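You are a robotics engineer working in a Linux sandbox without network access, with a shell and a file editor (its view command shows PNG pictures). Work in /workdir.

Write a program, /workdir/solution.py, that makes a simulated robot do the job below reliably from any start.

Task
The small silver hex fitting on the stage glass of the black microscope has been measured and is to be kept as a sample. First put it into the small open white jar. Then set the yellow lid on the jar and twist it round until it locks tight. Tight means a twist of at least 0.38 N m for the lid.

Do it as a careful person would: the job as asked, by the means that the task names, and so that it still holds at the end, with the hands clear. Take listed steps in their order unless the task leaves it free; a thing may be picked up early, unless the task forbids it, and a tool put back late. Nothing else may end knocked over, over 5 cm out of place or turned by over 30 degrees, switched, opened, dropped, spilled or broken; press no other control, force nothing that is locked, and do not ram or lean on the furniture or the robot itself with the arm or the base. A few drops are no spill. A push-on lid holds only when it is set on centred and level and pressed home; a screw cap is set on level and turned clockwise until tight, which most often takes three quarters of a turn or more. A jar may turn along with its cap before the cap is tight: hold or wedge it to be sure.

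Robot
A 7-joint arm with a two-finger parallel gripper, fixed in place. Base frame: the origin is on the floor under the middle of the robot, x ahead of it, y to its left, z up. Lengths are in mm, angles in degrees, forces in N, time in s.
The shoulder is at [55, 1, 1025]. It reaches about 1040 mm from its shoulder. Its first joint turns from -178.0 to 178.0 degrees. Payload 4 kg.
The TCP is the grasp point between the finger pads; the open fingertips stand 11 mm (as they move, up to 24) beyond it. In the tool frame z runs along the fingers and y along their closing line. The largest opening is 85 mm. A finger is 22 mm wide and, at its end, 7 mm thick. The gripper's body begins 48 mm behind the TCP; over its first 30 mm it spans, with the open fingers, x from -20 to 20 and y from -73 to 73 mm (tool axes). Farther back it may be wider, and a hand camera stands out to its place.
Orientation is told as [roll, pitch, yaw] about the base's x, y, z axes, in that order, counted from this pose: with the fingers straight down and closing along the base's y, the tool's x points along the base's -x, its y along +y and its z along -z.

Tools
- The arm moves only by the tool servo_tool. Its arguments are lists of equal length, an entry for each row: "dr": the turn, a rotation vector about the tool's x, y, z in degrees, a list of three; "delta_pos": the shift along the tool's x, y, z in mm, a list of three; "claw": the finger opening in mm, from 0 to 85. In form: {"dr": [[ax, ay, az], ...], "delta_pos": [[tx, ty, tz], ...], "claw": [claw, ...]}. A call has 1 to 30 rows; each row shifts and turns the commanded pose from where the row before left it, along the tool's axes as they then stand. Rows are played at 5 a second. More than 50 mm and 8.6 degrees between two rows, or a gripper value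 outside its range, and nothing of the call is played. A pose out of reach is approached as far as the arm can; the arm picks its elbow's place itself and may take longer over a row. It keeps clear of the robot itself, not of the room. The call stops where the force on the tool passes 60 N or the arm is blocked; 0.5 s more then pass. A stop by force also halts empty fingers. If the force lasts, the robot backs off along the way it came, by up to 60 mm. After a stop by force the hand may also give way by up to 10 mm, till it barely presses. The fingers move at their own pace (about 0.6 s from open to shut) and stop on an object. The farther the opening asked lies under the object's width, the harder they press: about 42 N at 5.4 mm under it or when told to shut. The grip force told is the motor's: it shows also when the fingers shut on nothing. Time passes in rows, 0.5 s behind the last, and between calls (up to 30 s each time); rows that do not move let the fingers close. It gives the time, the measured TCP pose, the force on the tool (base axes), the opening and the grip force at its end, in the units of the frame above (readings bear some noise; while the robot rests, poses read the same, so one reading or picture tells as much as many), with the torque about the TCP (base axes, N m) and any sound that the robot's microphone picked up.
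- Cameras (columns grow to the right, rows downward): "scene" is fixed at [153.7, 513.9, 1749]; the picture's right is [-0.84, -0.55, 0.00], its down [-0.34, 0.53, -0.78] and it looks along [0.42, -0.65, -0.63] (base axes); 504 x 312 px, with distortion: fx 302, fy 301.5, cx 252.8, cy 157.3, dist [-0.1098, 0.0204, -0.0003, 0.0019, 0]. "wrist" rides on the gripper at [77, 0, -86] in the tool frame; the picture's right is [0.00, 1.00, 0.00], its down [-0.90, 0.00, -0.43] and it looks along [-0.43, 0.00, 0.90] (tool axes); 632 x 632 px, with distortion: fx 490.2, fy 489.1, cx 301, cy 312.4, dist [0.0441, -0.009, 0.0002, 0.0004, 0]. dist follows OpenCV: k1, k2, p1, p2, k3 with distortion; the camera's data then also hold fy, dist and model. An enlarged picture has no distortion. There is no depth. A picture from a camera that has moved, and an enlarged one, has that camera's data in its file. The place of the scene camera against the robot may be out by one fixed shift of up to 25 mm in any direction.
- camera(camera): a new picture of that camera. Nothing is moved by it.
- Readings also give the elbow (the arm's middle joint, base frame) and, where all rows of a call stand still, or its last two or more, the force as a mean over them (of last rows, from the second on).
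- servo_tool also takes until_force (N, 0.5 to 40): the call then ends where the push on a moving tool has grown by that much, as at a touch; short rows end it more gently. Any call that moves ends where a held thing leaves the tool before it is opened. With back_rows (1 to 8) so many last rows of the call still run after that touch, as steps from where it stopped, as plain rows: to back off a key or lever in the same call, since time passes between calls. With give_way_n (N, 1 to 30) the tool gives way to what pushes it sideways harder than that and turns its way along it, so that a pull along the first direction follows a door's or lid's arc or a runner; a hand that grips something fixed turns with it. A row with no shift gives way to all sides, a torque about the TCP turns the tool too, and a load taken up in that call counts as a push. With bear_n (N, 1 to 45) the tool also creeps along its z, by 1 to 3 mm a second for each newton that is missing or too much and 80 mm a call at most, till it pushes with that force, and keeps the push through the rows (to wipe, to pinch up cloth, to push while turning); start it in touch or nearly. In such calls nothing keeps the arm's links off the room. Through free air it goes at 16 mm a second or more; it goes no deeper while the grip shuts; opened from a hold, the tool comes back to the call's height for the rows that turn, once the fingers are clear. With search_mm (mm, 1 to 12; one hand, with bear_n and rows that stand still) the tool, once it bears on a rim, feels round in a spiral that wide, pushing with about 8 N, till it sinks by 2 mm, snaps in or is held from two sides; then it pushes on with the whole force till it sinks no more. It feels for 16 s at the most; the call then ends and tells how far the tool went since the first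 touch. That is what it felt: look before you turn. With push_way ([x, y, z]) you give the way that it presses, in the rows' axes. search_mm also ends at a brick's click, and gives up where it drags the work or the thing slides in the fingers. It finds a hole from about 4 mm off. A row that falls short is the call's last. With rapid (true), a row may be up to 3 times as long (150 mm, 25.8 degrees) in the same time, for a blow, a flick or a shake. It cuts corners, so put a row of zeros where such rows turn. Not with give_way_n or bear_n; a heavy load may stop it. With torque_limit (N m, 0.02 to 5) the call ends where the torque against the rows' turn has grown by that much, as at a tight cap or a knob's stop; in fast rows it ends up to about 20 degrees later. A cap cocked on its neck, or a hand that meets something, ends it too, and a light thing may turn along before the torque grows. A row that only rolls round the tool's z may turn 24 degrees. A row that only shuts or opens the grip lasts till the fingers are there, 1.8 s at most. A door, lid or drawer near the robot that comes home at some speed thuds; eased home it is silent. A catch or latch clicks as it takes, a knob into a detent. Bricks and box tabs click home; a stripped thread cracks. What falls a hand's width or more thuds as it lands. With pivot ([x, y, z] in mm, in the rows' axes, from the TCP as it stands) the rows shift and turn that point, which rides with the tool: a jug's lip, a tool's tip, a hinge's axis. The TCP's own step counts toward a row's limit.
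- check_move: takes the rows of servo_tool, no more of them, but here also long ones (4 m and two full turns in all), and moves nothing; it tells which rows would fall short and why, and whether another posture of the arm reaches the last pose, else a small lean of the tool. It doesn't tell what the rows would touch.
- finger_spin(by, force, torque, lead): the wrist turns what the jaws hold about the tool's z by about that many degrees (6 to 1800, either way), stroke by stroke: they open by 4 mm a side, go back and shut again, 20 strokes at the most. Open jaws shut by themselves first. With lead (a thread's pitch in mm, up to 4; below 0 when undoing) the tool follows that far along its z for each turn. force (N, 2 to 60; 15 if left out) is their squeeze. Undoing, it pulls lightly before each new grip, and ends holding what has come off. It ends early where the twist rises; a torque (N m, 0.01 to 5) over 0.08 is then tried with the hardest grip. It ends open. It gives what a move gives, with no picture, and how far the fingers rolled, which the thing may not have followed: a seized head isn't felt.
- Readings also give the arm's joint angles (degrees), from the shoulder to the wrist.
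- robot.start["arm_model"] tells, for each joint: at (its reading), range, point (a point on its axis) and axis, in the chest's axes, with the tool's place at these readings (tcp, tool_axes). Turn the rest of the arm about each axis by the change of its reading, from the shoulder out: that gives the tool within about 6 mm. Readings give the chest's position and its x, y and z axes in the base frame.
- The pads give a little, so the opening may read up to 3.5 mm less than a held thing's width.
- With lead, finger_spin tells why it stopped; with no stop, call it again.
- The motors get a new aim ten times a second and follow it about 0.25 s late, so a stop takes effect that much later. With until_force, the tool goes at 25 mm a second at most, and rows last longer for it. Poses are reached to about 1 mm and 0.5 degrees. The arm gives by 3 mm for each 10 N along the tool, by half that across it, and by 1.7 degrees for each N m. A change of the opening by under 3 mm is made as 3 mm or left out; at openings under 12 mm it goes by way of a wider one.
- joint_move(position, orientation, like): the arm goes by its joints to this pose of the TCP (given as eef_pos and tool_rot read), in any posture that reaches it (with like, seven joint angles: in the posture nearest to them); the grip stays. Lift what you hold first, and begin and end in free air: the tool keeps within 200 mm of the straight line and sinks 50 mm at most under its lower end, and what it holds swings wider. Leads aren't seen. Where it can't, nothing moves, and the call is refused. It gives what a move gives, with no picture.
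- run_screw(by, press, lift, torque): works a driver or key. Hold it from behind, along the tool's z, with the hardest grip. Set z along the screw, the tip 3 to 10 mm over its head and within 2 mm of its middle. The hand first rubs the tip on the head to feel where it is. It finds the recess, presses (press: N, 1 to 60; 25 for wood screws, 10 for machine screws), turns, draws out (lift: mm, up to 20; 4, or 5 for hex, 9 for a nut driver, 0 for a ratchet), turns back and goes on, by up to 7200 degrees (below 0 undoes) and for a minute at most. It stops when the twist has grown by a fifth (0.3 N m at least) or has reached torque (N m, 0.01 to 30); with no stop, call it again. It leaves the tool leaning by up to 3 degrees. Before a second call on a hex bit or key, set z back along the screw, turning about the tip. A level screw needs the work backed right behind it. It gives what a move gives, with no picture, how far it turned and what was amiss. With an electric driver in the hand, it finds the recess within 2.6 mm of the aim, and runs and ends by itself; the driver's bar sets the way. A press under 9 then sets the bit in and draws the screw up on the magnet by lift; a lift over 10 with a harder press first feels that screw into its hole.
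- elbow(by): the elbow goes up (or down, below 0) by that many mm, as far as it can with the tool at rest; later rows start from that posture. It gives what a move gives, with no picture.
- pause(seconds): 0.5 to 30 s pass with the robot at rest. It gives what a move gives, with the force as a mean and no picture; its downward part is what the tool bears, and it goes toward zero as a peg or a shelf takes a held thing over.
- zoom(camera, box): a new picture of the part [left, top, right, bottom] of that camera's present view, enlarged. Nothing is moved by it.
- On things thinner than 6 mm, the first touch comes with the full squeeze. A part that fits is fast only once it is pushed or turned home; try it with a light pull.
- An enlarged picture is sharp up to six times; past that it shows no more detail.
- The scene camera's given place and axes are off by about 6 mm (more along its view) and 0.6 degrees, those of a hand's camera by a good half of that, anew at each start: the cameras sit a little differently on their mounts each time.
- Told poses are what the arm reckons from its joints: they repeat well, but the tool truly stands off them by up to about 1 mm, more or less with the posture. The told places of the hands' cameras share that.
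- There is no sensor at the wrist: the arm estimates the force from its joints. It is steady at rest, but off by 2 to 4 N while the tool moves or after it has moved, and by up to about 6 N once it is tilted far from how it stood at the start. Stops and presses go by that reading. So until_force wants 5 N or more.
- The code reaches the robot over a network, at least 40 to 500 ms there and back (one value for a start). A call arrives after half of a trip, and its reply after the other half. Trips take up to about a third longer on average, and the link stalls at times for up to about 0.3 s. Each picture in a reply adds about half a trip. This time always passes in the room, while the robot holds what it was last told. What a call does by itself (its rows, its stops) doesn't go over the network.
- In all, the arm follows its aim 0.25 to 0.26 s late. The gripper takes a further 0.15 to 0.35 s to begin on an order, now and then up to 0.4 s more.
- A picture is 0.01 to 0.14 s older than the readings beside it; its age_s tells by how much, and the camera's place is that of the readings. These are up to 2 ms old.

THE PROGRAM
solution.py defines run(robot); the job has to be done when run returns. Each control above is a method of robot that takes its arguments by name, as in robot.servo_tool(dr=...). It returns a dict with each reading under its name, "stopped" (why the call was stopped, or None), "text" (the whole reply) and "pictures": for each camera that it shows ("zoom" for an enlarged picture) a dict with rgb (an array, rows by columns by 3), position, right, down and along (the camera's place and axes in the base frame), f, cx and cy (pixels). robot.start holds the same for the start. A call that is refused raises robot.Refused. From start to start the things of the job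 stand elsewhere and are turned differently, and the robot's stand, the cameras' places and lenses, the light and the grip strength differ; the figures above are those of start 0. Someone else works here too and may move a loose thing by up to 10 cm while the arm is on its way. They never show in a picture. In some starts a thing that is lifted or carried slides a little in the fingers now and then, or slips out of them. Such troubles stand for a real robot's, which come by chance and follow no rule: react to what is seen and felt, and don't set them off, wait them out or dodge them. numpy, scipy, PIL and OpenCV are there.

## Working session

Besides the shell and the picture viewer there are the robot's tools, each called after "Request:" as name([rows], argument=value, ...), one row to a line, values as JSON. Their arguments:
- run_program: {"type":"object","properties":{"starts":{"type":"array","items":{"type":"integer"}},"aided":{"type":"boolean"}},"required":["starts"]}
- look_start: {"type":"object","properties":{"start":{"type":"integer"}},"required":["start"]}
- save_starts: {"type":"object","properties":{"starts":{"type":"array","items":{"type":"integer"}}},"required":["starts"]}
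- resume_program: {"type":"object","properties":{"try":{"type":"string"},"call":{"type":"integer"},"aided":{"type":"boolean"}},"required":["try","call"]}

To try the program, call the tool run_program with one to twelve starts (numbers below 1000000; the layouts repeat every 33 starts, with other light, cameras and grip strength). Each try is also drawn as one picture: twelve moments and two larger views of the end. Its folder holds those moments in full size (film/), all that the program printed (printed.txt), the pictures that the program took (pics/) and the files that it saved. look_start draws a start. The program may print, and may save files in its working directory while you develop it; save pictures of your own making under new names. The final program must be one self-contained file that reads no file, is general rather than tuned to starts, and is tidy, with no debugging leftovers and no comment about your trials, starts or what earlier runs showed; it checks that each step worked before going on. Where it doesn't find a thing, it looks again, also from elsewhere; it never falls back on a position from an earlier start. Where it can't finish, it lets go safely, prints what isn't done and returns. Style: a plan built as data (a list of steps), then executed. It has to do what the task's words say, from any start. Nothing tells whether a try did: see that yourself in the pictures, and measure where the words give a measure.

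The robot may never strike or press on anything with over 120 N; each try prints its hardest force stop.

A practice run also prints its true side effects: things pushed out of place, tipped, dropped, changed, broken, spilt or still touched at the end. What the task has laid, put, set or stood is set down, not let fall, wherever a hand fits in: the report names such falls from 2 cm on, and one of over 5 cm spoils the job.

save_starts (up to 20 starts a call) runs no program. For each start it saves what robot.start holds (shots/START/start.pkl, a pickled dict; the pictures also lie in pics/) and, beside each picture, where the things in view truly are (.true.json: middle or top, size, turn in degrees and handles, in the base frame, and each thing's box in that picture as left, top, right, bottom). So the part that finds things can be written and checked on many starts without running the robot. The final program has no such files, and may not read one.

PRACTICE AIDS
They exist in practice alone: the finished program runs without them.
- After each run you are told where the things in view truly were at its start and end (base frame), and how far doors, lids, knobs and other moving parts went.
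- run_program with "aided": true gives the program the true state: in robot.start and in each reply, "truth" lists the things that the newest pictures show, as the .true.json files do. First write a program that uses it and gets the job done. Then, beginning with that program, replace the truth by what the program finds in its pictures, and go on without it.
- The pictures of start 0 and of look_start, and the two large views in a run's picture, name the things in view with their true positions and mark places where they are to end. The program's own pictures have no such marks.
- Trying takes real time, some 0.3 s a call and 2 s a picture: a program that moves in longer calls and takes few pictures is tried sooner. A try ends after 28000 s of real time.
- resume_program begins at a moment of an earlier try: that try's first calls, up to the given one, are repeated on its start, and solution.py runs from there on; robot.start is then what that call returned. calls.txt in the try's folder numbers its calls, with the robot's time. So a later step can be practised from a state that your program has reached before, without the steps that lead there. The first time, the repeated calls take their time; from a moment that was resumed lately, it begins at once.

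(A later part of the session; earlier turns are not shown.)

```bash
cd /workdir; sed -n 331,620p src/d_job.py; cat dev/harness.py dev/lib.py dev/mk.sh dev/sum.py dev/ed.py
```

```text
        def worth(place):
            free = 200 if self.capped else min(apart(point, self.lid) for point in np.linspace(self.jar, place, 12))
            return min(self.room_to_turn(place), (free - 55) / 60) - 0.001 * apart(place, self.jar)

        self.move_jar(max(places, key=worth), STEEP if self.site.local(self.jar)[1] < BEFORE_BASE else FLAT)

    def upright_plans(self, place, z, heading):
        """Plans to come down on a place with the fingers straight down, having seen it from just beside."""
        for turn in range(-150, 151, 15):
            pose = Pose(at(place, z), tool(self.azimuth(place) + turn))
            cost = 0.002 * abs(wrap(heading_of(pose.R) - heading))
            yield cost, [Pose(at(drawn_back(pose, 45).p, 1030), pose.R), Pose(at(place, 1010), pose.R), pose]

    def look_down_on_jar(self):
        """A picture of the jar from right above."""
        self.arm.grip(62)
        for _ in range(4):
            self.go(self.best(self.upright_plans(self.jar, CAP_GRIP_Z, self.azimuth(self.jar)), 62)[0])
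            view = self.look()
            if self.spot_jar(view):
                return view
        raise Setback("the jar does not stay in its place")

    # The fitting

    def find_fitting(self):
        glass = at(self.site.origin, GLASS_Z)
        self.arm.grip(85)
        for view, _ in self.views([glass], 280, 65):
            site = find_glass(view, self.kinematics.shoulder)
            if site and apart(site.origin, glass) < 30 and abs(wrap(site.yaw - self.site.yaw)) < 10:
                self.site = site
            for reach in (95, 200):
                fitting = find_standing_fitting(view, glass, reach)
                if fitting:
                    return fitting
        raise Setback("the fitting is not to be seen")

    def drop_plans(self, R):
        """Plans to bring the fitting, held with these tool axes, to the jar's mouth, having seen it from behind."""
        for turn in range(-180, 180, 10):
            mouth = hand_at(self.jar + UP * (GRIP_ON_STUB - SINK), heading_of(R) + turn, tilt_of(R), GRIP_BEYOND)
            sight = drawn_back(mouth, 90, 40)
            overhang = max(0, COUNTER_EDGE + 40 - self.site.local(sight.p)[0])
            yield 0.003 * abs(turn) + 0.01 * overhang, [sight, mouth]

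    def fitting_plans(self, fitting):
        """Plans to take the fitting by its stub, having seen it from just behind."""
        stub = fitting.p + UP * GRIP_ON_STUB
        for aside, tilt in itertools.product(range(-130, 91, 10), range(50, 76, 5)):
            grasp = hand_at(stub, self.azimuth(stub) + aside, tilt, GRIP_BEYOND)
            cost = 0.002 * abs(aside + 50) + 0.2 * (aside > 0) + 0.01 * abs(tilt - 62)
            yield cost, [drawn_back(grasp, 50, 20), shifted(grasp, UP * 5), grasp]

    def take_fitting(self):
        fitting = self.find_fitting()
        self.arm.grip(36)
        for _ in range(4):
            behind, _, grasp = self.best(self.fitting_plans(fitting), 36)
            self.go(behind)
            seen = find_standing_fitting(self.look(), fitting.p, 12)
            if seen:
                break
            fitting = self.find_fitting()
            self.arm.grip(36)
        else:
            raise Setback("the fitting does not stay in its place")
        grasp = shifted(grasp, seen.p - fitting.p)
        self.arm.move(drawn_back(grasp, 30, 4), until_force=8)
        self.arm.settle(grasp, until_force=8)
        self.take("fitting", seen, 17, 24)
        self.hold(find_standing_fitting(self.look(), seen.p, 4) or seen)
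        self.arm.move(shifted(self.arm.pose, UP * 5), drawn_back(self.arm.pose, 50, 20))
        self.see_fitting(self.look())

    def see_fitting(self, view):
        fitting = find_held_fitting(view, self.thing) if self.arm.gap > 15 else None
        if fitting is None:
            raise Setback("the fitting is not between the fingers")
        self.hold(fitting)

    def bottle_fitting(self):
        self.filled = jar_is_filled(self.look_down_on_jar(), self.jar)
        if self.filled or not self.has_room():
            return
        self.take_fitting()
        for _ in range(4):
            sight, _ = self.best(self.drop_plans(self.arm.pose.R), 22)
            self.carry(sight)
            view = self.look()
            self.see_fitting(view)
            if not self.spot_jar(view):
                continue
            self.arm.move(standing(self.arm.pose, self.thing, self.jar + UP * 12))
            view = self.look()
            self.see_fitting(view)
            self.arm.settle(standing(self.arm.pose, self.thing, self.jar + UP * 4))
            fingers = (self.arm.pose.p + hand_points(20) @ self.arm.pose.R.T)[:, 2].min()
            if jar_shows(view, self.jar) and not self.arm.feel(UP * (RIM_Z + 2 - fingers)):
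                break
            self.arm.move(Pose(at(self.arm.pose.p, sight.p[2]), self.arm.pose.R))
        else:
            raise Setback("the fitting does not go into the jar's mouth")
        self.arm.grip(32)
        self.fitting, self.held = self.thing.p, None
        self.arm.move(shifted(self.arm.pose, UP * 70), step=10)
        self.filled = jar_is_filled(self.look_down_on_jar(), self.jar)

    # The lid

    def take_lid(self):
        self.arm.grip(62)
        for _ in range(4):
            plans = self.upright_plans(self.lid, LID_GRIP_Z, self.azimuth(self.lid))
            sight, above, grasp = self.best(plans, 62, jar=self.jar)
            self.go(sight)
            seen = find_loose_lid(self.look(), self.lid, 130)
            if seen is not None and apart(seen, self.lid) < 12:
                break
            self.lid = self.search_counter("lid", find_loose_lid, self.lid) if seen is None else seen
        else:
            raise Setback("the lid does not stay in its place")
        self.lid = seen
        self.arm.move(Pose(at(seen, 975), grasp.R))
        self.arm.settle(Pose(at(seen, LID_GRIP_Z), grasp.R), until_force=8)
        self.take("lid", Pose(seen, np.eye(3)), 43, 50)
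        self.arm.move(Pose(at(seen, above.p[2]), grasp.R))

    def see_lid(self, view):
        lid = find_held_lid(view, self.thing) if self.arm.gap > 40 else None
        if lid is None:
            raise Setback("the lid is not between the fingers")
        self.hold(lid)

    def set_lid_on(self):
        self.take_lid()
        for _ in range(4):
            self.carry(self.best(self.upright_plans(self.jar, 985, heading_of(self.arm.pose.R)), 48)[0])
            view = self.look()
            self.see_lid(view)
            if not self.spot_jar(view):
                continue
            self.arm.move(standing(self.arm.pose, self.thing, self.jar + UP * (LID_H / 2 + 12)))
            self.see_lid(self.look())
            self.arm.settle(standing(self.arm.pose, self.thing, self.jar + UP * (LID_H / 2 + 3)))
            touched = self.arm.feel(-UP * 20)
            if touched and self.thing.p[2] > RIM_Z + 2:
                self.arm.play([self.arm.pose] * 3, bear_n=10, search_mm=3)
            if touched and self.thing.p[2] < RIM_Z + 2:
                self.capped, self.held = True, self.held._replace(name="jar")
                return
            self.arm.move(shifted(self.arm.pose, UP * 30))
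        raise Setback("the lid does not go over the jar's neck")

    def roll(self, degrees, **options):
        """Turn the tool clockwise about its own axis."""
        start, rows = self.arm.pose, int(abs(degrees) / 15) + 1
        return self.arm.play([Pose(start.p, start.R @ turned(UP * degrees * k / rows)) for k in range(1, rows + 1)],
                             **options)

    def run_lid_down(self):
        """Turn the lid, stroke by stroke, until the jar turns along with it."""
        arm, total = self.arm, 0
        if not self.held:
            self.look_down_on_jar()
            if not self.capped:
                raise Setback("the lid is not on the jar")
            arm.move(Pose(at(self.jar, 1005), arm.pose.R))
        while total < THREAD:
            if not self.held:
                self.roll(-np.clip(THREAD - total - 150 - arm.joints[6], 0, 160 - arm.joints[6]))
                arm.settle(Pose(at(self.jar, CAP_GRIP_Z), tool(heading_of(arm.pose.R))), until_force=8)
                self.take("jar", Pose(self.jar, np.eye(3)), 43, 50)
            stroke = min(arm.joints[6] + 160, THREAD - total)
            self.roll(stroke, bear_n=THREAD_PUSH)
            total += stroke
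            self.jar = at(arm.pose.p, RIM_Z)
            self.release(62)
        arm.move(shifted(arm.pose, UP * 70))
        self.threaded = True

    def is_wedged(self):
        x, y, _ = self.site.local(self.jar)
        return abs(x - (BASE_FRONT - JAR_R)) < 7 and abs(y - WEDGE_Y) < 15

    def wedge_jar(self):
        """Stand the jar against the front of the microscope's base."""
        self.take_jar(STEEP)
        self.bring_jar(self.site.point(BASE_FRONT - JAR_R - 12, WEDGE_Y, RIM_Z), STEEP)
        if not self.arm.feel(self.site.axes[:, 0] * 24):
            raise Setback("the jar does not meet the base")
        self.set_jar_down()

    def edge_plans(self):
        """Plans to set the tips of the shut fingers on the lid's edge, where a push toward the base turns it."""
        heading = self.site.yaw - EDGE_SIDE
        edge = at(self.jar, CAPPED_Z) - toward(heading) * LID_R
        for roll in range(0, 61, 10):
            R = tool(heading, EDGE_SLOPE) @ turned(UP * roll)
            middle = Pose(edge - R[:, 2] * FINGERTIP, R)
            first, last = (shifted(middle, toward(heading + 90) * way) for way in (-5, EDGE_STROKE - 5))
            yield 0.01 * abs(roll - 40), [withdrawn(first, 60), last, first]

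    def twist(self, tare):
        """Press the jar by its lid's edge into the corner between the counter and the base, ever harder and off
        centre, so that the lid turns; tells the twist that it bore."""
        arm, start, twists = self.arm, self.arm.pose.p, []
        goal, ahead = self.site.axes @ unit(EDGE_FORCE), toward(self.site.yaw + 90 - EDGE_SIDE)
        full = np.linalg.norm(EDGE_FORCE) - max(0, tare @ goal)
        for _ in range(16):
            force = arm.force - tare
            twists.append(-force @ ahead * LID_R / 1000)
            self.probe(*(force @ self.site.axes), np.linalg.norm(arm.force), 100 * twists[-1], (arm.pose.p - start) @ ahead)
            step = GIVE * (force - goal * min(full, np.linalg.norm(force) * 0.7 + 22))
            if (arm.pose.p - start) @ ahead > EDGE_STROKE:
                break
            if arm.play(between(arm.pose, shifted(arm.pose, step), 4, 7)):
                break
        return np.median(sorted(twists)[-3:])

    def probe(self, *values):
        pass

    def tighten_lid(self):
        arm = self.arm
        arm.grip(60)
        self.go(self.best(self.edge_plans(), 0)[0])
        self.spot_jar(self.look())
        if not self.is_wedged():
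            raise Setback("the jar no longer stands against the base")
        touch = self.best(self.edge_plans(), 0)[-1]
        arm.grip(0)
        arm.settle(shifted(touch, UP * 7), until_force=8)
        arm.rest()
        tare = arm.force
        if not arm.feel(-UP * 15):
            raise Setback("the fingers did not meet the lid's edge")
        twist = self.twist(tare)
        print(f"The lid bore a twist of {twist:.2f} N m.")
        self.threaded, self.tight = twist > TIGHT / 2, twist > TIGHT * 1.15
        arm.unload()
        arm.move(withdrawn(arm.pose, 60))
        arm.grip(60)
        self.spot_jar(self.look())

    def is_home(self):
        return apart(self.jar, self.jar_home) < 45

    def put_jar_back(self):
        """Stand the jar where it stood, by two holds if that is under the stage."""
        x, y, _ = self.site.local(self.jar_home)
        home = self.site.point(max(x, COUNTER_EDGE + 42), max(y, BESIDE_BASE), RIM_Z)
        steps = [home + self.site.axes[:, 1] * out for out in range(0, 101, 10)]
        place = next((place for place in steps if self.room_to_hold(place) > 0.4), steps[-1])
        if self.site.local(self.jar)[1] < BEFORE_BASE:
            self.move_jar(place, STEEP)
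        if apart(self.jar, self.jar_home) > 35:
            self.move_jar(home, FLAT)


Step = namedtuple("Step", "name action done")

PLAN = [
    Step("find the microscope", Job.find_microscope, lambda job: job.site is not None),
    Step("find the jar and the lid", Job.survey_counter, lambda job: job.jar is not None and job.lid is not None),
    Step("make room round the jar", Job.make_room, Job.has_room),
    Step("put the fitting into the jar", Job.bottle_fitting, lambda job: job.filled),
    Step("set the lid on the jar", Job.set_lid_on, lambda job: job.capped),
    Step("run the lid down its thread", Job.run_lid_down, lambda job: job.threaded),
    Step("wedge the jar", Job.wedge_jar, lambda job: job.tight or job.is_wedged()),
    Step("twist the lid tight", Job.tighten_lid, lambda job: job.tight),
    Step("put the jar back", Job.put_jar_back, Job.is_home),
]


def run(robot):
    """Always take the first step whose result does not hold, so that what comes undone is done again."""
    job, attempts = Job(robot), Counter()
    while step := next((step for step in PLAN if not step.done(job)), None):
        attempts[step] += 1
        if attempts[step] > ATTEMPTS:
            print("Not done: " + "; ".join(left.name for left in PLAN[PLAN.index(step):]) + ".")
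            return
        try:
            step.action(job)
        except (Setback, robot.Refused) as setback:
            print(f"{step.name}: {setback}")
            job.let_go()
    print("The fitting is in the jar and the lid is tight.")


import pickle, sys, time, traceback
_run = run
ATTEMPTS = 4
def run(robot):
    sys.stdout = open('log.txt', 'w', buffering=1)
    np.set_printoptions(precision=1, suppress=True, linewidth=220)
    pics, T, G = [], {}, globals()
    short = {'hex fitting': 'fit', 'yellow-lidded specimen jar': 'jar', 'lid': 'lid'}
    def who(n=3):
        return '<'.join(f.name for f in traceback.extract_stack()[::-1] if f.name not in ('who', 'call', 'look', 'play', '<genexpr>', 'wrapped', 'run', '<module>', '_run_code', '_run_module_as_main'))[:70]
    def note(r):
        for t in r.get('truth') or []: T[t['name']] = t
    def truth(r):
        out = []
        d = {short[t['name']]: t for t in r.get('truth') or [] if t['name'] in short}
        for n, t in d.items(): out.append(f"{n}{[int(v) for v in t['centre']]}y{t.get('yaw'):.0f}t{t.get('tilt')}")
        if 'jar' in d and 'lid' in d and d['lid']['centre'][2] > 950: out.append(f"REL {wrap(d['lid']['yaw'] - d['jar']['yaw']):.0f}")
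        return ' '.join(out)
    note(robot.start); print('start', truth(robot.start))
    class Spy:
        start, Refused, n = robot.start, robot.Refused, 0
        def __getattr__(s, name):
            def call(**kw):
                Spy.n += 1
                try: r = getattr(robot, name)(**kw)
                except robot.Refused as e:
                    print(Spy.n, name, 'REFUSED', str(e)[:150], who()); raise
                if name == 'check_move':
                    if 'would fall short' in r: print(Spy.n, 'check_move SHORT', r['text'][:200].replace('\n', ' '), who())
                elif name == 'zoom': pass
                elif name == 'camera':
                    note(r); print(Spy.n, f'PIC {len(pics)}', who(), '|', truth(r))
                    pics.append(dict(tag=who(), pic=r['pictures'][kw['camera']], pose=tuple(job[0].arm.pose), truth=r.get('truth'), gap=job[0].arm.gap, mount=job[0].mount if job else None, finds=[]))
                else:
                    R = Rotation.from_euler('xyz', r['tool_rot'], degrees=True).as_matrix() @ TOOL_AT_ZERO
                    extra = [l for l in r['text'].split('\n') if l.split(':')[0] not in ('t', 'eef_pos', 'tool_rot', 'wrist_force', 'mean force', 'ft_torque', 'finger_gap', 'finger_force', 'joint angles', 'elbow', 'chest position', 'chest axes', "joints allow a turn about the tool's z of")]
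                    print(Spy.n, f"t{r['t']:.0f}", name[:5], '<'.join(who().split('<')[:3]), np.array(r['eef_pos']), f"h{heading_of(R):.1f} t{np.degrees(np.arccos(np.clip(-R[2,2],-1,1))):.1f} r{np.degrees(R[2,1]):.1f}", 'F', np.array(r['wrist_force']), 'Tz', r['ft_torque'][2], 'g', r['finger_gap'], r['finger_force'], 'q', np.round(r['joint angles']).astype(int), ' '.join(extra)[:130])
                return r
            return call
    def spy(name):
        f = G[name]
        def wrapped(view, *a):
            t = time.process_time(); r = f(view, *a); v = view[0] if isinstance(view, list) else view
            s = r if not isinstance(r, (Pose, Site)) else (r.origin, round(r.yaw, 1)) if isinstance(r, Site) else (r.p, 'axis', np.degrees(r.R[:2, 2]))
            print('   ', name, s, [round(float(x), 2) for x in getattr(v, 'debug', ())], f'{time.process_time() - t:.1f}s')
            if pics: pics[-1]['finds'].append((name, tuple(r) if isinstance(r, Pose) else (r.origin, r.yaw) if isinstance(r, Site) else r, [tuple(x) if isinstance(x, Pose) else x for x in a]))
            return r
        G[name] = wrapped
    for name in [n for n in G if n.startswith('find_') and n not in ('find_loose_lid', 'find_capped_jar')] + ['mount_error', 'jar_shows', 'jar_is_filled']: spy(name)
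    job = []; init = Job.__init__
    def keep(self, r): init(self, r); job.append(self)
    Job.__init__ = keep
    def probe(self, *v):
        if 'truth' in robot.start and 'PROBES' in G:
            Spy.n += 1; print('# probe', np.array(v), truth(robot.camera(camera='wrist')))
        else: print('# probe', np.array(v))
    Job.probe = probe
    def plain(v):
        if isinstance(v, Pose): return ('Pose', v.p, v.R)
        if isinstance(v, Hold): return ('Hold',) + tuple(map(plain, v))
        if isinstance(v, Site): return ('Site', v.origin, v.yaw)
        if isinstance(v, tuple): return ('tuple',) + tuple(map(plain, v))
        return v
    def fancy(v):
        if isinstance(v, tuple): return Pose(*v[1:]) if v[0] == 'Pose' else Site(*v[1:]) if v[0] == 'Site' else Hold(*map(fancy, v[1:])) if v[0] == 'Hold' else tuple(map(fancy, v[1:]))
        return v
    states = {}
    def marked(step):
        def action(j):
            print('STEP', step.name, 'call', Spy.n)
            states[Spy.n] = dict(step=step.name, job={k: plain(v) for k, v in j.__dict__.items() if k not in ('robot', 'arm', 'kinematics')}, claw=j.arm.claw,
                start={**{k: Spy.start[k] for k in ('arm_model', 'chest position')}, **{k: v for k, v in j.arm.reading.items() if k not in ('pictures', 'truth')}})
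            pickle.dump(states, open('states.pkl', 'wb'))
            step.action(j)
        return step._replace(action=action)
    PLAN[:] = map(marked, PLAN)
    if 'STATE' in G:
        import base64
        st = pickle.loads(base64.b64decode(STATE)); Spy.start = st['start']; Spy.n = st['n']
        def keep(self, r):
            init(self, r); job.append(self); self.arm.claw = st['claw']
            for k, v in st['job'].items(): setattr(self, k, fancy(v))
        Job.__init__ = keep
    try: _run(Spy())
    except Exception: traceback.print_exc(file=sys.stdout)
    finally: pickle.dump((pics, T), open('pics.pkl', 'wb'))
import glob,pickle,json,time,sys
exec(''.join(open(f).read() for f in sorted(glob.glob('/workdir/src/*.py'))))
np.set_printoptions(precision=2,suppress=True,linewidth=200)
sys.path.insert(0,'/workdir/dev')
from mos import mosaic
def TT(s):
    T={}
    for c in('scene','wrist'):
        for t in json.load(open(f'/workdir/shots/{s}/pics/000_{c}.true.json'))['things']: T.setdefault(t['name'],t)
    return T
def V(p,mount=np.zeros(6)):
    return View(p['pic']) if p['tag']=='scene' else View(p['pic'],Pose(*p['pose']),p['gap'],mount)
SH=np.array([60,0,1025.])
JAR='yellow-lidded specimen jar'; STAGE='measuring microscope stage'; FIT='hex fitting'
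cd /workdir; cat src/*.py "$@" > solution.py; python -m pyflakes solution.py 2>/dev/null; python -c "import ast;ast.parse(open('solution.py').read())"
# sum.py NNN : one block per try of that run number
import sys,glob,re
for d in sorted(glob.glob(f'/workdir/runs/{sys.argv[1]}_start*'),key=lambda d:int(d.split('start')[1])):
    L=open(d+'/log.txt').read().split('\n'); step=None; rel={}
    out=[]
    for l in L:
        if l.startswith('STEP'): step=l[5:].split(' call')[0]
        m=re.search(r'REL (-?\d+)',l)
        if m: rel.setdefault(step,[]).append(int(m[1]))
        if re.match(r'^[a-z][a-z ]*: |Not done|Traceback|\w*Error|The lid bore',l): out.append(l.replace('the arm did not get there','').replace('; the commanded pose is now the measured one','').replace('The lid bore a twist of','T')[:130])
    a=rel.get('wedge the jar',[None])[-1]; b=(rel.get('put the jar back') or rel.get('twist the lid tight') or [None])[-1]
    fill=[re.search(r'(True|False) \[([\d.]+)',l).group(2) for l in L if 'jar_is_filled' in l and '[' in l]
    grip=max([float(m[1]) for l in L for m in [re.search(r' g 4\d\.\d (\d+\.\d)',l)] if m] or [0])
    steps=''.join(l.split()[1][0] if 'back' not in l else 'B' for l in L if l.startswith('STEP'))
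    print(d.split('/')[-1],steps,f'grip {grip:.0f} fill',','.join(fill),'REL',a,b,'+%d'%((a-b+180)%360-180) if None not in (a,b) else '', 'DONE' if 'lid is tight' in L[-2] else 'FAIL','|',' | '.join(out))
A,B,C,D=['/workdir/src/'+f for f in ('a_geom.py','b_arm.py','c_view.py','d_job.py')]
def sub(f,a,b,n=1):
    s=open(f).read(); assert s.count(a)>=1,(f,a); open(f,'w').write(s.replace(a,b) if n==0 else s.replace(a,b,n))
def cut(f,a,b,new):
    s=open(f).read(); i=s.index(a); j=s.index(b,i) if b else len(s); open(f,'w').write(s[:i]+new+s[j:])
```

```bash
cd /workdir; python dev/sum.py 065; python dev/sum.py 066; cat dev/l.sh dev/pv.py dev/acc2.py dev/slide.py; cat dev/mock.py
```

```text
065_start0 ffpsrwtttt grip 42 fill 0.39,0.74 REL -155 None  FAIL | twist the lid tight: there is no room for the hand | twist the lid tight: there is no room for the hand | twist the lid tight: there is no room for the hand | twist the lid tight: there is no room for the hand | Not done: twist the lid tight; put the jar back.
065_start1 ffff grip 0 fill  REL None None  FAIL | find the microscope: it found no way there; nothing moved | find the microscope: it found no way there; nothing moved | find the microscope: it found no way there; nothing moved | find the microscope: it found no way there; nothing moved | Not done: find the microscope; find the jar and the lid; make room round the jar; put the fitting into the jar; set the lid on the
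065_start2 ffff grip 0 fill  REL None None  FAIL | find the microscope: it found no way there; nothing moved | find the microscope: it found no way there; nothing moved | find the microscope: it found no way there; nothing moved | find the microscope: it found no way there; nothing moved | Not done: find the microscope; find the jar and the lid; make room round the jar; put the fitting into the jar; set the lid on the
065_start3 ffpppp grip 0 fill 0.32,0.31,0.29,0.3 REL None None  FAIL | put the fitting into the jar: the fitting is not to be seen | put the fitting into the jar: the fitting is not to be seen | put the fitting into the jar: the fitting is not to be seen | put the fitting into the jar: the fitting is not to be seen | Not done: put the fitting into the jar; set the lid on the jar; run the lid down its thread; wedge the jar; twist the lid tight; p
065_start4 ffmpppp grip 20 fill 0.23 REL None None  FAIL | make room round the jar:  (stopped in row 9: the held thing left the tool) | put the fitting into the jar:  (out of reach) | put the fitting into the jar: the jar is not to be seen | put the fitting into the jar: the jar is not to be seen | put the fitting into the jar: the jar is not to be seen | Not done: put the fitting into the jar; set the lid on the jar; run the lid down its thread; wedge the jar; twist the lid tight; p
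065_start5 ffmpmppp grip 24 fill 0.11,0.22,0.22 REL None None  FAIL | put the fitting into the jar: there is no clear way for the arm | put the fitting into the jar: the fitting does not go into the jar's mouth | put the fitting into the jar: the fingers did not shut on the fitting | put the fitting into the jar: the fingers did not shut on the fitting | Not done: put the fitting into the jar; set the lid on the jar; run the lid down its thread; wedge the jar; twist the lid tight; p
066_start1 ffpmmpsrwtBBBB grip 42 fill 0.39,1.13 REL -138 -148 +10 FAIL | put the fitting into the jar: there is no room for the hand | make room round the jar:  (out of reach) | T 0.56 N m. | Not done: put the jar back.
066_start2 ffmpppp grip 40 fill 0.24,0.26,0.25,0.25 REL None None  FAIL | put the fitting into the jar: the fitting is not between the fingers | put the fitting into the jar: the fitting does not go into the jar's mouth | put the fitting into the jar: there is no room for the hand | put the fitting into the jar: the fingers did not shut on the fitting | Not done: put the fitting into the jar; set the lid on the jar; run the lid down its thread; wedge the jar; twist the lid tight; p
066_start3 ffpppp grip 0 fill 0.32,0.32 REL None None  FAIL | put the fitting into the jar: the fitting does not go into the jar's mouth | put the fitting into the jar: there is no clear way for the arm | put the fitting into the jar: there is no clear way for the arm | put the fitting into the jar: the fingers did not shut on the fitting | Not done: put the fitting into the jar; set the lid on the jar; run the lid down its thread; wedge the jar; twist the lid tight; p
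066_start7 ffpsrwtB grip 25 fill 0.45 REL -41 -56 +15 DONE | T 0.49 N m.
066_start12 ffmpppp grip 34 fill 0.39,0.37,0.38,0.37 REL None None  FAIL | put the fitting into the jar:  (stopped in row 5: the held thing left the tool) | put the fitting into the jar: the fingers did not shut on the fitting | put the fitting into the jar: the fingers did not shut on the fitting | put the fitting into the jar: the fingers did not shut on the fitting | Not done: put the fitting into the jar; set the lid on the jar; run the lid down its thread; wedge the jar; twist the lid tight; p
066_start22 ffmmmm grip 38 fill  REL None None  FAIL | make room round the jar:  (out of reach) | make room round the jar: there is no room for the hand | make room round the jar: there is no room for the hand | make room round the jar: there is no room for the hand | Not done: make room round the jar; put the fitting into the jar; set the lid on the jar; run the lid down its thread; wedge the ja
# l.sh run [pattern]: compact log
f=$(ls -d /workdir/runs/*$1 | tail -1)/log.txt
grep -v " rest<" $f | sed -E 's/ q \[[^]]*\]//; s/stops so far: [0-9]+, the hardest at [0-9]+ N//; s/stopped in row [0-9]+: the force on the tool changed.*/TOUCH/; s/array//g; s/np.float64//; s/ +/ /g; s/\[ /[/g; s/(servo|joint) //; s/ \| / /' | grep -E "${2:-.}" | cut -c1-${3:-175}
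# pv.py run idx... : mosaic of logged pictures
import sys,pickle,glob,cv2
sys.path.insert(0,'/workdir/dev')
from mos import mosaic
r=glob.glob(f'/workdir/runs/*{sys.argv[1]}')[-1]
pics,T=pickle.load(open(r+'/pics.pkl','rb'))
idx=[int(i) for i in sys.argv[2:]] or range(len(pics))
n=len(idx); cols=min(n,4 if n<=12 else 6); w=min(632,1700//cols)
mosaic([pics[i]['pic']['rgb'][:,:,::-1].copy() for i in idx],cols,w,'/workdir/pics/m.png',[f"{i} {pics[i]['tag'][:22]}" for i in idx])
exec(open('/workdir/dev/lib.py').read())
def fancy(a): return [Pose(*x) if isinstance(x,tuple) else x for x in a]
for d in sorted(sum((glob.glob(f'/workdir/runs/{n}_start*') for n in sys.argv[1:]),[])):
    pics,_=pickle.load(open(d+'/pics.pkl','rb')); E=[]
    S=[p for p in pics if p['tag'].startswith('survey')][:5]
    f=[x for p in S for x in p['finds'] if x[0]=='mount_error']
    if not f: continue
    vs=[V(p) for p in S]; mount=mount_error(vs,f[0][2][0])
    if mount is None: print(d,vs[0].debug); continue
    for p in pics:
        T={t['name']:t for t in p['truth'] or []}
        for name,r,a in p['finds']:
            k={'find_jar':JAR,'find_lid':'lid','find_standing_fitting':FIT}.get(name)
            if k in T and r is not None and np.linalg.norm(np.array(T[k]['centre'])-p['pose'][0])<140:
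                a=fancy(a); a[0]=at(T[k]['centre'],a[0][2]); a[1]=8
                r=globals()[name](V(p,mount),*a)
                if r is None: continue
                q=r[0] if name=='find_standing_fitting' else r
                e=at(np.array(q)-T[k]['centre'],0); R=p['pose'][1]; h=toward(heading_of(R))
                if np.linalg.norm(e)<15: E.append((tilt_of(R),e@h,e@np.cross(UP,h),*e[:2]))
    E=np.array(E).reshape(-1,5)
    print(d.split('/')[-1],mount.round(1),np.round(vs[0].debug[2:],1), ' '.join(f"t{lo}:{E[s,1:3].mean(0).round(1)}" for lo,hi in((0,15),(15,45),(45,90)) for s in [(E[:,0]>=lo)&(E[:,0]<hi)] if s.any()))
exec(open('/workdir/dev/lib.py').read())
for d in sorted(sum((glob.glob(f'/workdir/runs/{n}_start*') for n in sys.argv[1:]),[])):
    pics,_=pickle.load(open(d+'/pics.pkl','rb')); out=[]
    for i,p in enumerate(pics):
        T={t['name']:t for t in p['truth'] or []}; P,R=p['pose']
        for k,lo,hi in ((FIT,17,32),('lid',43,50)):
            if k in T and lo<p['gap']<hi and np.linalg.norm(T[k]['centre']-P)<45:
                e=T[k]['centre']-P; h=toward(heading_of(R))
                f=[x for x in p['finds'] if 'held' in x[0] and x[1] is not None]
                est='' if not f else '(%.0f,%.0f,t%.0f)'%((f[0][1][0]+f[0][1][1][:,2]*(15 if k==FIT else 0)-P)@h,(f[0][1][0]+f[0][1][1][:,2]*(15 if k==FIT else 0)-P)[2],angle(f[0][1][1][2,2]))
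                out.append(f"{k[:1]}{i}:{e@h:.0f},{e[2]:.0f},t{T[k].get('tilt')}{est}")
    print(d.split('/')[-1],' '.join(out))
# mock.py [starts] [seed]: the plan on a kinematic stand-in; tells setbacks and the least clearances
exec(open('/workdir/dev/lib.py').read())
import io,traceback
from multiprocessing import Pool
SITES=pickle.load(open('/workdir/dev/sites2.pkl','rb'))
LAY=pickle.load(open('/workdir/dev/layouts.pkl','rb'))
GRAY=np.full((632,632,3),100,np.uint8)
class Refused(Exception): pass
class World:
    Refused=Refused
    def __init__(w,s,seed):
        w.start=dict(pickle.load(open(f'/workdir/shots/{s}/start.pkl','rb'))); w.K=Kinematics(w.start)
        w.site=Site(*SITES[s]); w.rng=np.random.default_rng(seed*100+s); w.seed=seed
        w.th={'jar':Pose(at(LAY[s]['jar'],RIM_Z),np.eye(3)),'lid':Pose(at(LAY[s]['lid'],COUNTER_Z+7.5),np.eye(3)),'fitting':Pose(at(LAY[s]['fit'],GLASS_Z),np.eye(3))}
        w.home=w.th['jar'].p; w.filled=w.capped=False; w.held=None; w.gap=85.; w.q=np.array(w.start['joint angles'],float); w.pose=w.K.pose(w.q)
        w.low=(999,''); w.link=(999,''); w.short=[]; w.n=0; w.moved=None; w.first=True
        w.event=w.rng.integers(25,130) if seed else -1
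    def reaches(w,pose):
        q=w.K.posture(pose); return q[3]>12 and np.all(q>w.K.limits[:,0])and np.all(q<w.K.limits[:,1])
    def where(w): return next(f.name for f in traceback.extract_stack()[::-1] if f.name in vars(Job))
    def visit(w,pose,q=None,free=False):
        if w.held: w.th[w.held]=moved_with(pose,w.pose,w.th[w.held])
        w.pose=pose; w.q=w.K.posture(pose) if q is None else q
        if w.first: return
        c=w.site.clearance([pose],max(1,round(w.gap/5)*5),COUNTER_Z-6).min()
        if c<w.low[0]: w.low=(round(c),w.where())
        P=w.K.links(w.q); c=w.site.distance(P).min()-65; P=P[5:]
        over=w.site.local(P)[:,0]>COUNTER_EDGE-60
        if over.any(): c=min(c,(P[over,2]-65-CLUTTER_Z).min()+30)
        if c<w.link[0]: w.link=(round(c),w.where())
        if not w.reaches(pose) and w.where() not in w.short: w.short.append(w.where())
    def reply(w,stopped=None):
        w.n+=1
        if w.n>=w.event>0 and not w.moved: w.shove()
        return {'eef_pos':w.pose.p.tolist(),'tool_rot':Rotation.from_matrix(w.pose.R@TOOL_AT_ZERO).as_euler('xyz',degrees=True).tolist(),'joint angles':w.q.tolist(),'wrist_force':[0,0,0],'ft_torque':[0,0,0],'finger_gap':w.gap,'stopped':stopped}
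    def shove(w):
        name=w.rng.choice(['jar','jar','lid','fitting'])
        if name==w.held or name=='lid' and w.capped or name=='fitting' and w.filled or np.linalg.norm(w.th[name].p-w.pose.p)<130: return
        p=w.th[name].p+toward(w.rng.uniform(0,360))*w.rng.uniform(40,100); x,y,z=w.site.local(p)
        if name=='fitting':
            if z>1000 and (abs(x)>100 or abs(y)>190): return
        elif x<COUNTER_EDGE+30 or x>60 or y>480 or w.site.distance(at(p,950))<30 or any(apart(p,t.p)<60 for k,t in w.th.items() if k!=name and k!='fitting' and not w.capped): return
        w.th[name]=Pose(p,w.th[name].R); w.moved=f'{name}->{x:.0f},{y:.0f}'
        if name=='jar': w.home=None
    def blocked(w,pose):
        if not w.held: return w.gap<5 and w.capped and (pose.p+pose.R[:,2]*FINGERTIP)[2]<CAPPED_Z
        t=moved_with(pose,w.pose,w.th[w.held]).p
        if w.held=='jar': x,y,_=w.site.local(t); return t[2]<RIM_Z-.5 or y<170 and x>BASE_FRONT-JAR_R+.5
        if w.held=='lid': return t[2]<(970 if apart(t,w.th['jar'].p)<5 else COUNTER_Z+7)
        return t[2]<COUNTER_Z
    def servo_tool(w,dr,delta_pos,claw,until_force=None,**kw):
        for r,d in zip(dr,delta_pos):
            assert np.linalg.norm(d)<=50 and (np.linalg.norm(r)<=8.6 or np.linalg.norm(r[:2])<.1 and abs(r[2])<=24)
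            pose=Pose(w.pose.p+w.pose.R@d,w.pose.R@turned(r))
            if until_force and w.blocked(pose): return w.reply('touch')
            w.visit(pose)
        c=claw[-1]
        if w.held and c>w.gap:
            t=w.th[w.held].p
            if w.held=='fitting' and apart(t,w.th['jar'].p)<5: w.filled=True
            if w.held=='lid' and apart(t,w.th['jar'].p)<5: w.capped=True
            if w.held=='jar': w.th['jar']=Pose(at(t,RIM_Z),np.eye(3))
            w.held=None
        if not w.held:
            old,w.gap=w.gap,c
            for name,width,off in (('jar',47 if w.capped else 41,0),('lid',47,0),('fitting',20,28)):
                if name=='lid' and w.capped or name=='fitting' and w.filled: continue
                if c<width<old and np.linalg.norm(w.th[name].p+w.th[name].R[:,2]*off-w.pose.p-w.pose.R[:,2]*15)<9: w.held,w.gap=name,width
        return w.reply()
    def joint_move(w,position,orientation,like):
        if np.linalg.norm(w.K.links(np.array(like))[:,:2]-MAST,axis=1).min()<112: raise Refused('mast')
        for q in np.linspace(w.q,like,15): w.visit(w.K.pose(q),q)
        w.visit(Pose(np.array(position),Rotation.from_euler('xyz',orientation,degrees=True).as_matrix()@TOOL_AT_ZERO)); w.first=False
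        return w.reply()
    def check_move(w,dr,delta_pos,claw):
        pose=w.pose
        for r,d in zip(dr,delta_pos):
            pose=Pose(pose.p+pose.R@d,pose.R@turned(r))
            if not w.K.reaches(pose): return {'would fall short':1}
        return {}
    def camera(w,camera):
        R=w.pose.R; a=R@unit(CAMERA_AIM)
        return {'pictures':{'wrist':dict(rgb=GRAY,position=w.pose.p+R@CAMERA,right=R[:,1],down=np.cross(a,R[:,1]),along=a,f=490,cx=301,cy=312)}}
    def sees(w,view,p,r,least=.5):
        P=p+circle(r,12); ok=np.isfinite(view.sample(view.light,P))&((P-view.position)@view.axes[:,2]>0)
        ok&=(w.site.distance(np.linspace(P+UP*3,view.position,40)).min(0)>0)
        return ok.mean()>=least
def one(a):
    s,seed=a; w=World(s,seed); G=globals()
    def near(p,q,reach): return np.abs(p-q)[:2].max()<reach+4
    G['find_glass']=lambda v,sh: w.site if w.sees(v,at(w.site.origin,GLASS_Z),75,.8) else None
    G['mount_error']=lambda vs,c: np.zeros(6) if len(vs)>2 else None
    G['find_jar']=lambda v,n,r: w.th['jar'].p if not w.capped and near(w.th['jar'].p,n,r) and w.sees(v,w.th['jar'].p,20,.4) else None
    def lid(v,n,r,top):
        p=at(w.th['jar'].p,CAPPED_Z-7.5) if w.capped else w.th['lid'].p
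        return p if abs(p[2]+7.5-top)<5 and near(p,n,r) and w.sees(v,p,20) else None
    G['find_lid']=lid
    G['find_standing_fitting']=lambda v,n,r: w.th['fitting'] if not w.filled and abs(w.th['fitting'].p[2]-n[2])<5 and near(w.th['fitting'].p,n,r) and w.sees(v,w.th['fitting'].p+UP*20,5) else None
    G['find_held_fitting']=G['find_held_lid']=lambda v,e: e
    G['jar_shows']=lambda v,rim: apart(rim,w.th['jar'].p)<5
    G['jar_is_filled']=lambda v,rim: w.filled
    Job.twist=lambda j,t: .5
    out=io.StringIO(); t=time.process_time()
    with contextlib.redirect_stdout(out):
        try: run(w)
        except Exception: traceback.print_exc(file=out)
    L=[l for l in out.getvalue().split('\n') if l and not l.startswith('The lid bore')]; ok=L[-1].startswith('The fitting is in')
    off=0 if w.home is None else apart(w.home,w.th['jar'].p)
    c=Counter(L[:-1] if ok else L)
    bad=not ok or len(L)>1+bool(w.moved) or off>45 or w.low[0]<3 or w.link[0]<10 or bool(w.short)
    return bad,f"{s}/{seed} {'ok' if ok else 'FAIL'} n{w.n} {time.process_time()-t:.0f}s off{off:.0f} hand{w.low} link{w.link} {w.short or ''} {w.moved or ''} "+' | '.join(f'{v}x {k[:110]}' for k,v in c.items())
if __name__=='__main__':
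    S=eval(sys.argv[1]) if len(sys.argv)>1 else range(33); seeds=eval(sys.argv[2]) if len(sys.argv)>2 else [0]
    with Pool() as p: R=p.map(one,[(s,k) for k in seeds for s in S],1)
    for bad,l in R:
        if bad or len(sys.argv)>3: print(l)
    print(sum(b for b,_ in R),'bad of',len(R))
```

```bash
cd /workdir; sh dev/l.sh 066_start1 "." 170 | grep -v "^    find_glass" | awk 'NR>30' | cut -c1-190 | grep -E "STEP|: |PIC|find_|jar_is|probe" | head -120
```

```text
 find_jar None [0.56, 0.14] 0.5s
 find_jar [167.3 427.3 972. ] [0.56, 0.27] 0.5s
STEP put the fitting into the jar call 29
33 PIC 9 look_down_on_jar<bottle_fitting<action fit[609, 312, 1155]y68t0 jar[350, 303, 943]y-173t0 lid[172, 412, 921]y-45t0
 find_jar None [0.14, 0.07] 0.0s
 find_jar None [0.54, 0.14] 0.1s
36 PIC 10 views<search_counter<spot_jar<look_down_on_jar<bottle_fitting<action fit[609, 312, 1155]y68t0 jar[350, 303, 943]y-173t0 lid[172, 412, 921]y-45t0
 find_jar None [0.26, 0.07] 0.3s
39 PIC 11 views<search_counter<spot_jar<look_down_on_jar<bottle_fitting<action fit[609, 312, 1155]y68t0 jar[350, 303, 943]y-173t0 lid[172, 412, 921]y-45t0
 find_jar None [0.43, 0.12] 0.3s
42 PIC 12 views<search_counter<spot_jar<look_down_on_jar<bottle_fitting<action fit[609, 312, 1155]y68t0 jar[350, 303, 943]y-173t0 lid[172, 412, 921]y-45t0
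 find_jar None [0.21, 0.21] 0.3s
45 PIC 13 views<search_counter<spot_jar<look_down_on_jar<bottle_fitting<action fit[609, 312, 1155]y68t0 jar[350, 303, 943]y-173t0 lid[172, 412, 921]y-45t0
 find_jar [348.7 302.5 972. ] [1.04, 0.8] 0.3s
put the fitting into the jar: there is no room for the hand
STEP make room round the jar call 48
53 PIC 14 take_jar<move_jar<make_room<action fit[609, 312, 1155]y68t0 jar[350, 303, 943]y-173t0 lid[172, 412, 921]y-45t0
 find_jar [349.5 301.6 972. ] [1.04, 0.8] 0.0s
56 PIC 15 take_jar<move_jar<make_room<action fit[609, 312, 1155]y68t0 jar[399, 227, 943]y-172t0 lid[172, 412, 921]y-45t0
 find_jar None [0.02, 0.07] 0.0s
 find_jar None [0.4, 0.14] 0.1s
60 PIC 16 views<search_counter<spot_jar<take_jar<move_jar<make_room<action fit[609, 312, 1155]y68t0 jar[399, 227, 943]y-172t0 lid[172, 412, 921]y-45t0
 find_jar [399.2 227. 972. ] [0.75, 0.8] 0.3s
65 PIC 17 take_jar<move_jar<make_room<action fit[609, 312, 1155]y68t0 jar[399, 227, 943]y-172t0 lid[172, 412, 921]y-45t0
 find_jar [395.5 228.1 972. ] [1.04, 0.8] 0.0s
68 PIC 18 take_jar<move_jar<make_room<action fit[609, 312, 1155]y68t0 jar[399, 227, 943]y-172t0 lid[172, 412, 921]y-45t0
 find_jar [396.1 228.2 972. ] [0.76, 0.8] 0.0s
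72 t168 move<bring_jar<move_jar [352.6 257.1 987.7] h5.8 t69.9 r-0.0 F [0.4 -1.9 1.9] Tz 0.73 g 41.5 41.5 out of reach, approached as far as the arm can: row 12 (row 12: 
make room round the jar: the arm did not get there (out of reach)
STEP make room round the jar call 77
81 PIC 19 take_jar<move_jar<make_room<action fit[609, 312, 1155]y68t0 jar[370, 259, 943]y-146t0 lid[172, 412, 921]y-45t0
 find_jar [367.9 258.8 972. ] [1.08, 0.8] 0.0s
84 PIC 20 take_jar<move_jar<make_room<action fit[609, 312, 1155]y68t0 jar[370, 259, 943]y-146t0 lid[172, 412, 921]y-45t0
 find_jar [368.3 258.8 972. ] [1.08, 0.79] 0.0s
92 PIC 21 set_jar_down<move_jar<make_room<action fit[609, 312, 1155]y68t0 jar[279, 360, 943]y-146t0 lid[172, 412, 921]y-45t0
 find_jar [277.3 359.5 972. ] [0.7, 0.78] 0.0s
STEP put the fitting into the jar call 93
97 PIC 22 look_down_on_jar<bottle_fitting<action fit[609, 312, 1155]y68t0 jar[279, 360, 943]y-146t0 lid[172, 412, 921]y-45t0
 find_jar [278. 359.3 972. ] [1.37, 0.8] 0.0s
 jar_is_filled False [0.39, 736.0] 0.0s
98 t217 grip<find_fitting<take_fitting [254.1 320.8 1030.2] h58.9 t0.0 r0.0 F [0.7 0.3 1.1] Tz 0.3 g 85.2 0.0 
102 PIC 23 views<find_fitting<take_fitting<bottle_fitting<action fit[609, 312, 1155]y68t0 jar[279, 360, 943]y-146t0
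 find_glass (([627.7, 276. , 0. ]), (46.0)) [0.58, 0.6, 0.47, 0.24] 0.5s
 find_standing_fitting (([606.9, 313.1, 1140. ]), 'axis', ([0., 0.])) [0.26] 1.2s
106 PIC 24 take_fitting<bottle_fitting<action fit[609, 312, 1155]y68t0 jar[279, 360, 943]y-146t0
 find_standing_fitting (([607.5, 313.1, 1140. ]), 'axis', ([0., 0.])) [0.28] 0.1s
112 PIC 25 take_fitting<bottle_fitting<action fit[609, 312, 1155]y68t0 jar[279, 360, 943]y-146t0
 find_standing_fitting (([606.4, 312.6, 1140. ]), 'axis', ([0., 0.])) [0.35] 0.1s
115 PIC 26 take_fitting<bottle_fitting<action fit[562, 329, 1175]y68t0 jar[279, 360, 943]y-146t0
 find_held_fitting (([560.2, 329.8, 1157.5]), 'axis', ([-0., 0.])) [0.32] 0.4s
118 PIC 27 bottle_fitting<action fit[323, 282, 1019]y-153t0 jar[279, 360, 943]y-146t0 lid[172, 412, 921]y-45t0
 find_held_fitting (([324.8, 280. , 1003.1]), 'axis', ([-0. , 0.1])) [0.33] 0.4s
 find_jar [278.9 357.7 972. ] [0.94, 0.78] 0.0s
121 PIC 28 bottle_fitting<action fit[276, 359, 999]y-153t0 jar[279, 360, 943]y-146t0 lid[172, 412, 921]y-45t0
 find_held_fitting (([278.6, 358. , 983.4]), 'axis', ([-0. , 0.1])) [0.32] 0.4s
130 PIC 29 look_down_on_jar<bottle_fitting<action fit[267, 358, 933]y-159t0 jar[269, 361, 943]y-151t0 lid[172, 412, 921]y-45t0
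 find_jar [267.7 361.2 972. ] [1.04, 0.8] 0.0s
 jar_is_filled True [1.13, 674.0] 0.0s
STEP set the lid on the jar call 130
133 PIC 30 take_lid<set_lid_on<action fit[267, 358, 933]y-159t0 jar[269, 361, 943]y-151t0 lid[172, 412, 921]y-45t0
 find_lid [171.5 412.2 921.5] [0.8, 0.69] 0.0s
140 PIC 31 set_lid_on<action fit[267, 358, 933]y-159t0 jar[269, 361, 943]y-151t0 lid[280, 319, 1015]y-45t0 REL 106
 find_held_lid (([280. , 317.9, 1016.5]), 'axis', ([0.2, 0.1])) [0.41] 0.4s
 find_jar [268.8 361.3 972. ] [1.34, 0.8] 0.0s
143 PIC 32 set_lid_on<action fit[267, 358, 933]y-159t0 jar[269, 361, 943]y-151t0 lid[268, 362, 991]y-45t0 REL 106
 find_held_lid (([268.4, 361.4, 991.5]), 'axis', ([-0.1, -0. ])) [0.43] 0.4s
STEP run the lid down its thread call 145
STEP wedge the jar call 162
166 PIC 33 take_jar<wedge_jar<action fit[272, 370, 933]y45t0 jar[271, 367, 943]y53t0 lid[271, 367, 968]y-85t0 REL -138
 find_lid [270.9 366.6 968.5] [0.8, 0.7] 0.0s
169 PIC 34 take_jar<wedge_jar<action fit[272, 370, 933]y45t0 jar[271, 367, 943]y53t0 lid[271, 367, 968]y-85t0 REL -138
 find_lid [270.4 366.4 968.5] [0.8, 0.69] 0.0s
178 PIC 35 set_jar_down<wedge_jar<action fit[481, 193, 933]y45t0 jar[480, 190, 943]y53t0 lid[480, 190, 968]y-85t0 REL -138
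 find_lid [480.1 189.3 968.5] [0.79, 0.64] 0.0s
STEP twist the lid tight call 179
182 PIC 36 tighten_lid<action fit[481, 193, 933]y45t0 jar[480, 190, 943]y53t0 lid[480, 190, 968]y-85t0 REL -138
 find_lid [478.9 191.2 968.5] [0.8, 0.52] 0.0s
# probe [-1.5 0.7 0.2 3.4 2.4 0. ]
# probe [-10.8 5.4 14.4 19.9 17.2 0.9]
# probe [-19.1 8.4 25. 33.7 31.7 1.5]
# probe [-25.8 9.6 32.7 43.8 44.6 2.4]
# probe [-29.2 10.8 37.1 49.5 50.5 2.6]
# probe [-31.1 11.7 40.3 53.3 53.8 2.7]
# probe [-31.1 11.3 40.4 53.2 54. 2.7]
# probe [-32.6 12.3 38.8 53.3 56.2 2.5]
# probe [-32.1 12. 38.9 52.9 55.5 2.5]
# probe [-32.8 12.4 40.1 54.4 56.6 2.3]
# probe [-31.1 12. 38.3 51.8 53.2 2.1]
# probe [-32.2 12.2 38.5 52.7 55.5 2.3]
# probe [-32.8 12.5 40.4 54.6 56.3 2.3]
# probe [-31.1 12.2 38.8 52.3 53.2 1.9]
# probe [-32.8 12.3 40.2 54.4 56.5 1.8]
# probe [-31.6 11.2 38.5 52.2 55.3 2. ]
208 PIC 37 tighten_lid<action fit[488, 186, 933]y47t0 jar[488, 183, 943]y55t0 lid[488, 183, 968]y-94t0 REL -149
 find_lid [485.9 184.6 968.5] [0.8, 0.5] 0.0s
STEP put the jar back call 208
212 PIC 38 take_jar<move_jar<put_jar_back<action fit[488, 186, 933]y47t0 jar[488, 183, 943]y55t0 lid[488, 183, 968]y-94t0 REL -149
 find_lid [487.6 182.3 968.5] [0.8, 0.65] 0.0s
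215 PIC 39 take_jar<move_jar<put_jar_back<action fit[488, 186, 933]y47t0 jar[488, 183, 943]y55t0 lid[488, 183, 968]y-94t0 REL -149
 find_lid [487.2 182.2 968.5] [0.79, 0.64] 0.0s
223 PIC 40 set_jar_down<move_jar<put_jar_back<action fit[338, 290, 933]y22t0 jar[336, 287, 943]y30t0 lid[336, 287, 968]y-119t0 REL -149
 find_lid [334.6 287.5 968.5] [0.8, 0.68] 0.0s
228 PIC 41 take_jar<move_jar<put_jar_back<action fit[338, 290, 933]y22t0 jar[336, 287, 943]y30t0 lid[336, 287, 968]y-119t0 REL -149
 find_lid [336.6 283. 968.5] [0.8, 0.49] 0.0s
231 PIC 42 take_jar<move_jar<put_jar_back<action fit[338, 290, 933]y22t0 jar[336, 287, 943]y30t0 lid[336, 287, 968]y-119t0 REL -149
 find_lid [336.6 283.2 968.5] [0.79, 0.5] 0.0s
239 PIC 43 set_jar_down<move_jar<put_jar_back<action fit[336, 294, 933]y22t0 jar[334, 292, 943]y29t0 lid[334, 292, 968]y-119t0 REL -148
 find_lid [335.3 288.1 968.5] [0.8, 0.48] 0.0s
STEP put the jar back call 240
243 PIC 44 take_jar<move_jar<put_jar_back<action fit[336, 294, 933]y22t0 jar[334, 292, 943]y29t0 lid[334, 292, 968]y-119t0 REL -148
 find_lid [334.9 289.2 968.5] [0.79, 0.46] 0.0s
246 PIC 45 take_jar<move_jar<put_jar_back<action fit[336, 294, 933]y22t0 jar[334, 292, 943]y29t0 lid[334, 292, 968]y-119t0 REL -148
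 find_lid [335.3 287.8 968.5] [0.79, 0.48] 0.0s
254 PIC 46 set_jar_down<move_jar<put_jar_back<action fit[335, 296, 933]y22t0 jar[334, 294, 943]y29t0 lid[334, 294, 968]y-119t0 REL -148
 find_lid [334.9 289.6 968.5] [0.8, 0.48] 0.0s
STEP put the jar back call 255
258 PIC 47 take_jar<move_jar<put_jar_back<action fit[335, 296, 933]y22t0 jar[334, 294, 943]y29t0 lid[334, 294, 968]y-119t0 REL -148
 find_lid [335. 289.2 968.5] [0.8, 0.47] 0.0s
261 PIC 48 take_jar<move_jar<put_jar_back<action fit[335, 296, 933]y22t0 jar[334, 294, 943]y29t0 lid[334, 294, 968]y-119t0 REL -148
 find_lid [335.3 289.2 968.5] [0.79, 0.49] 0.0s
```

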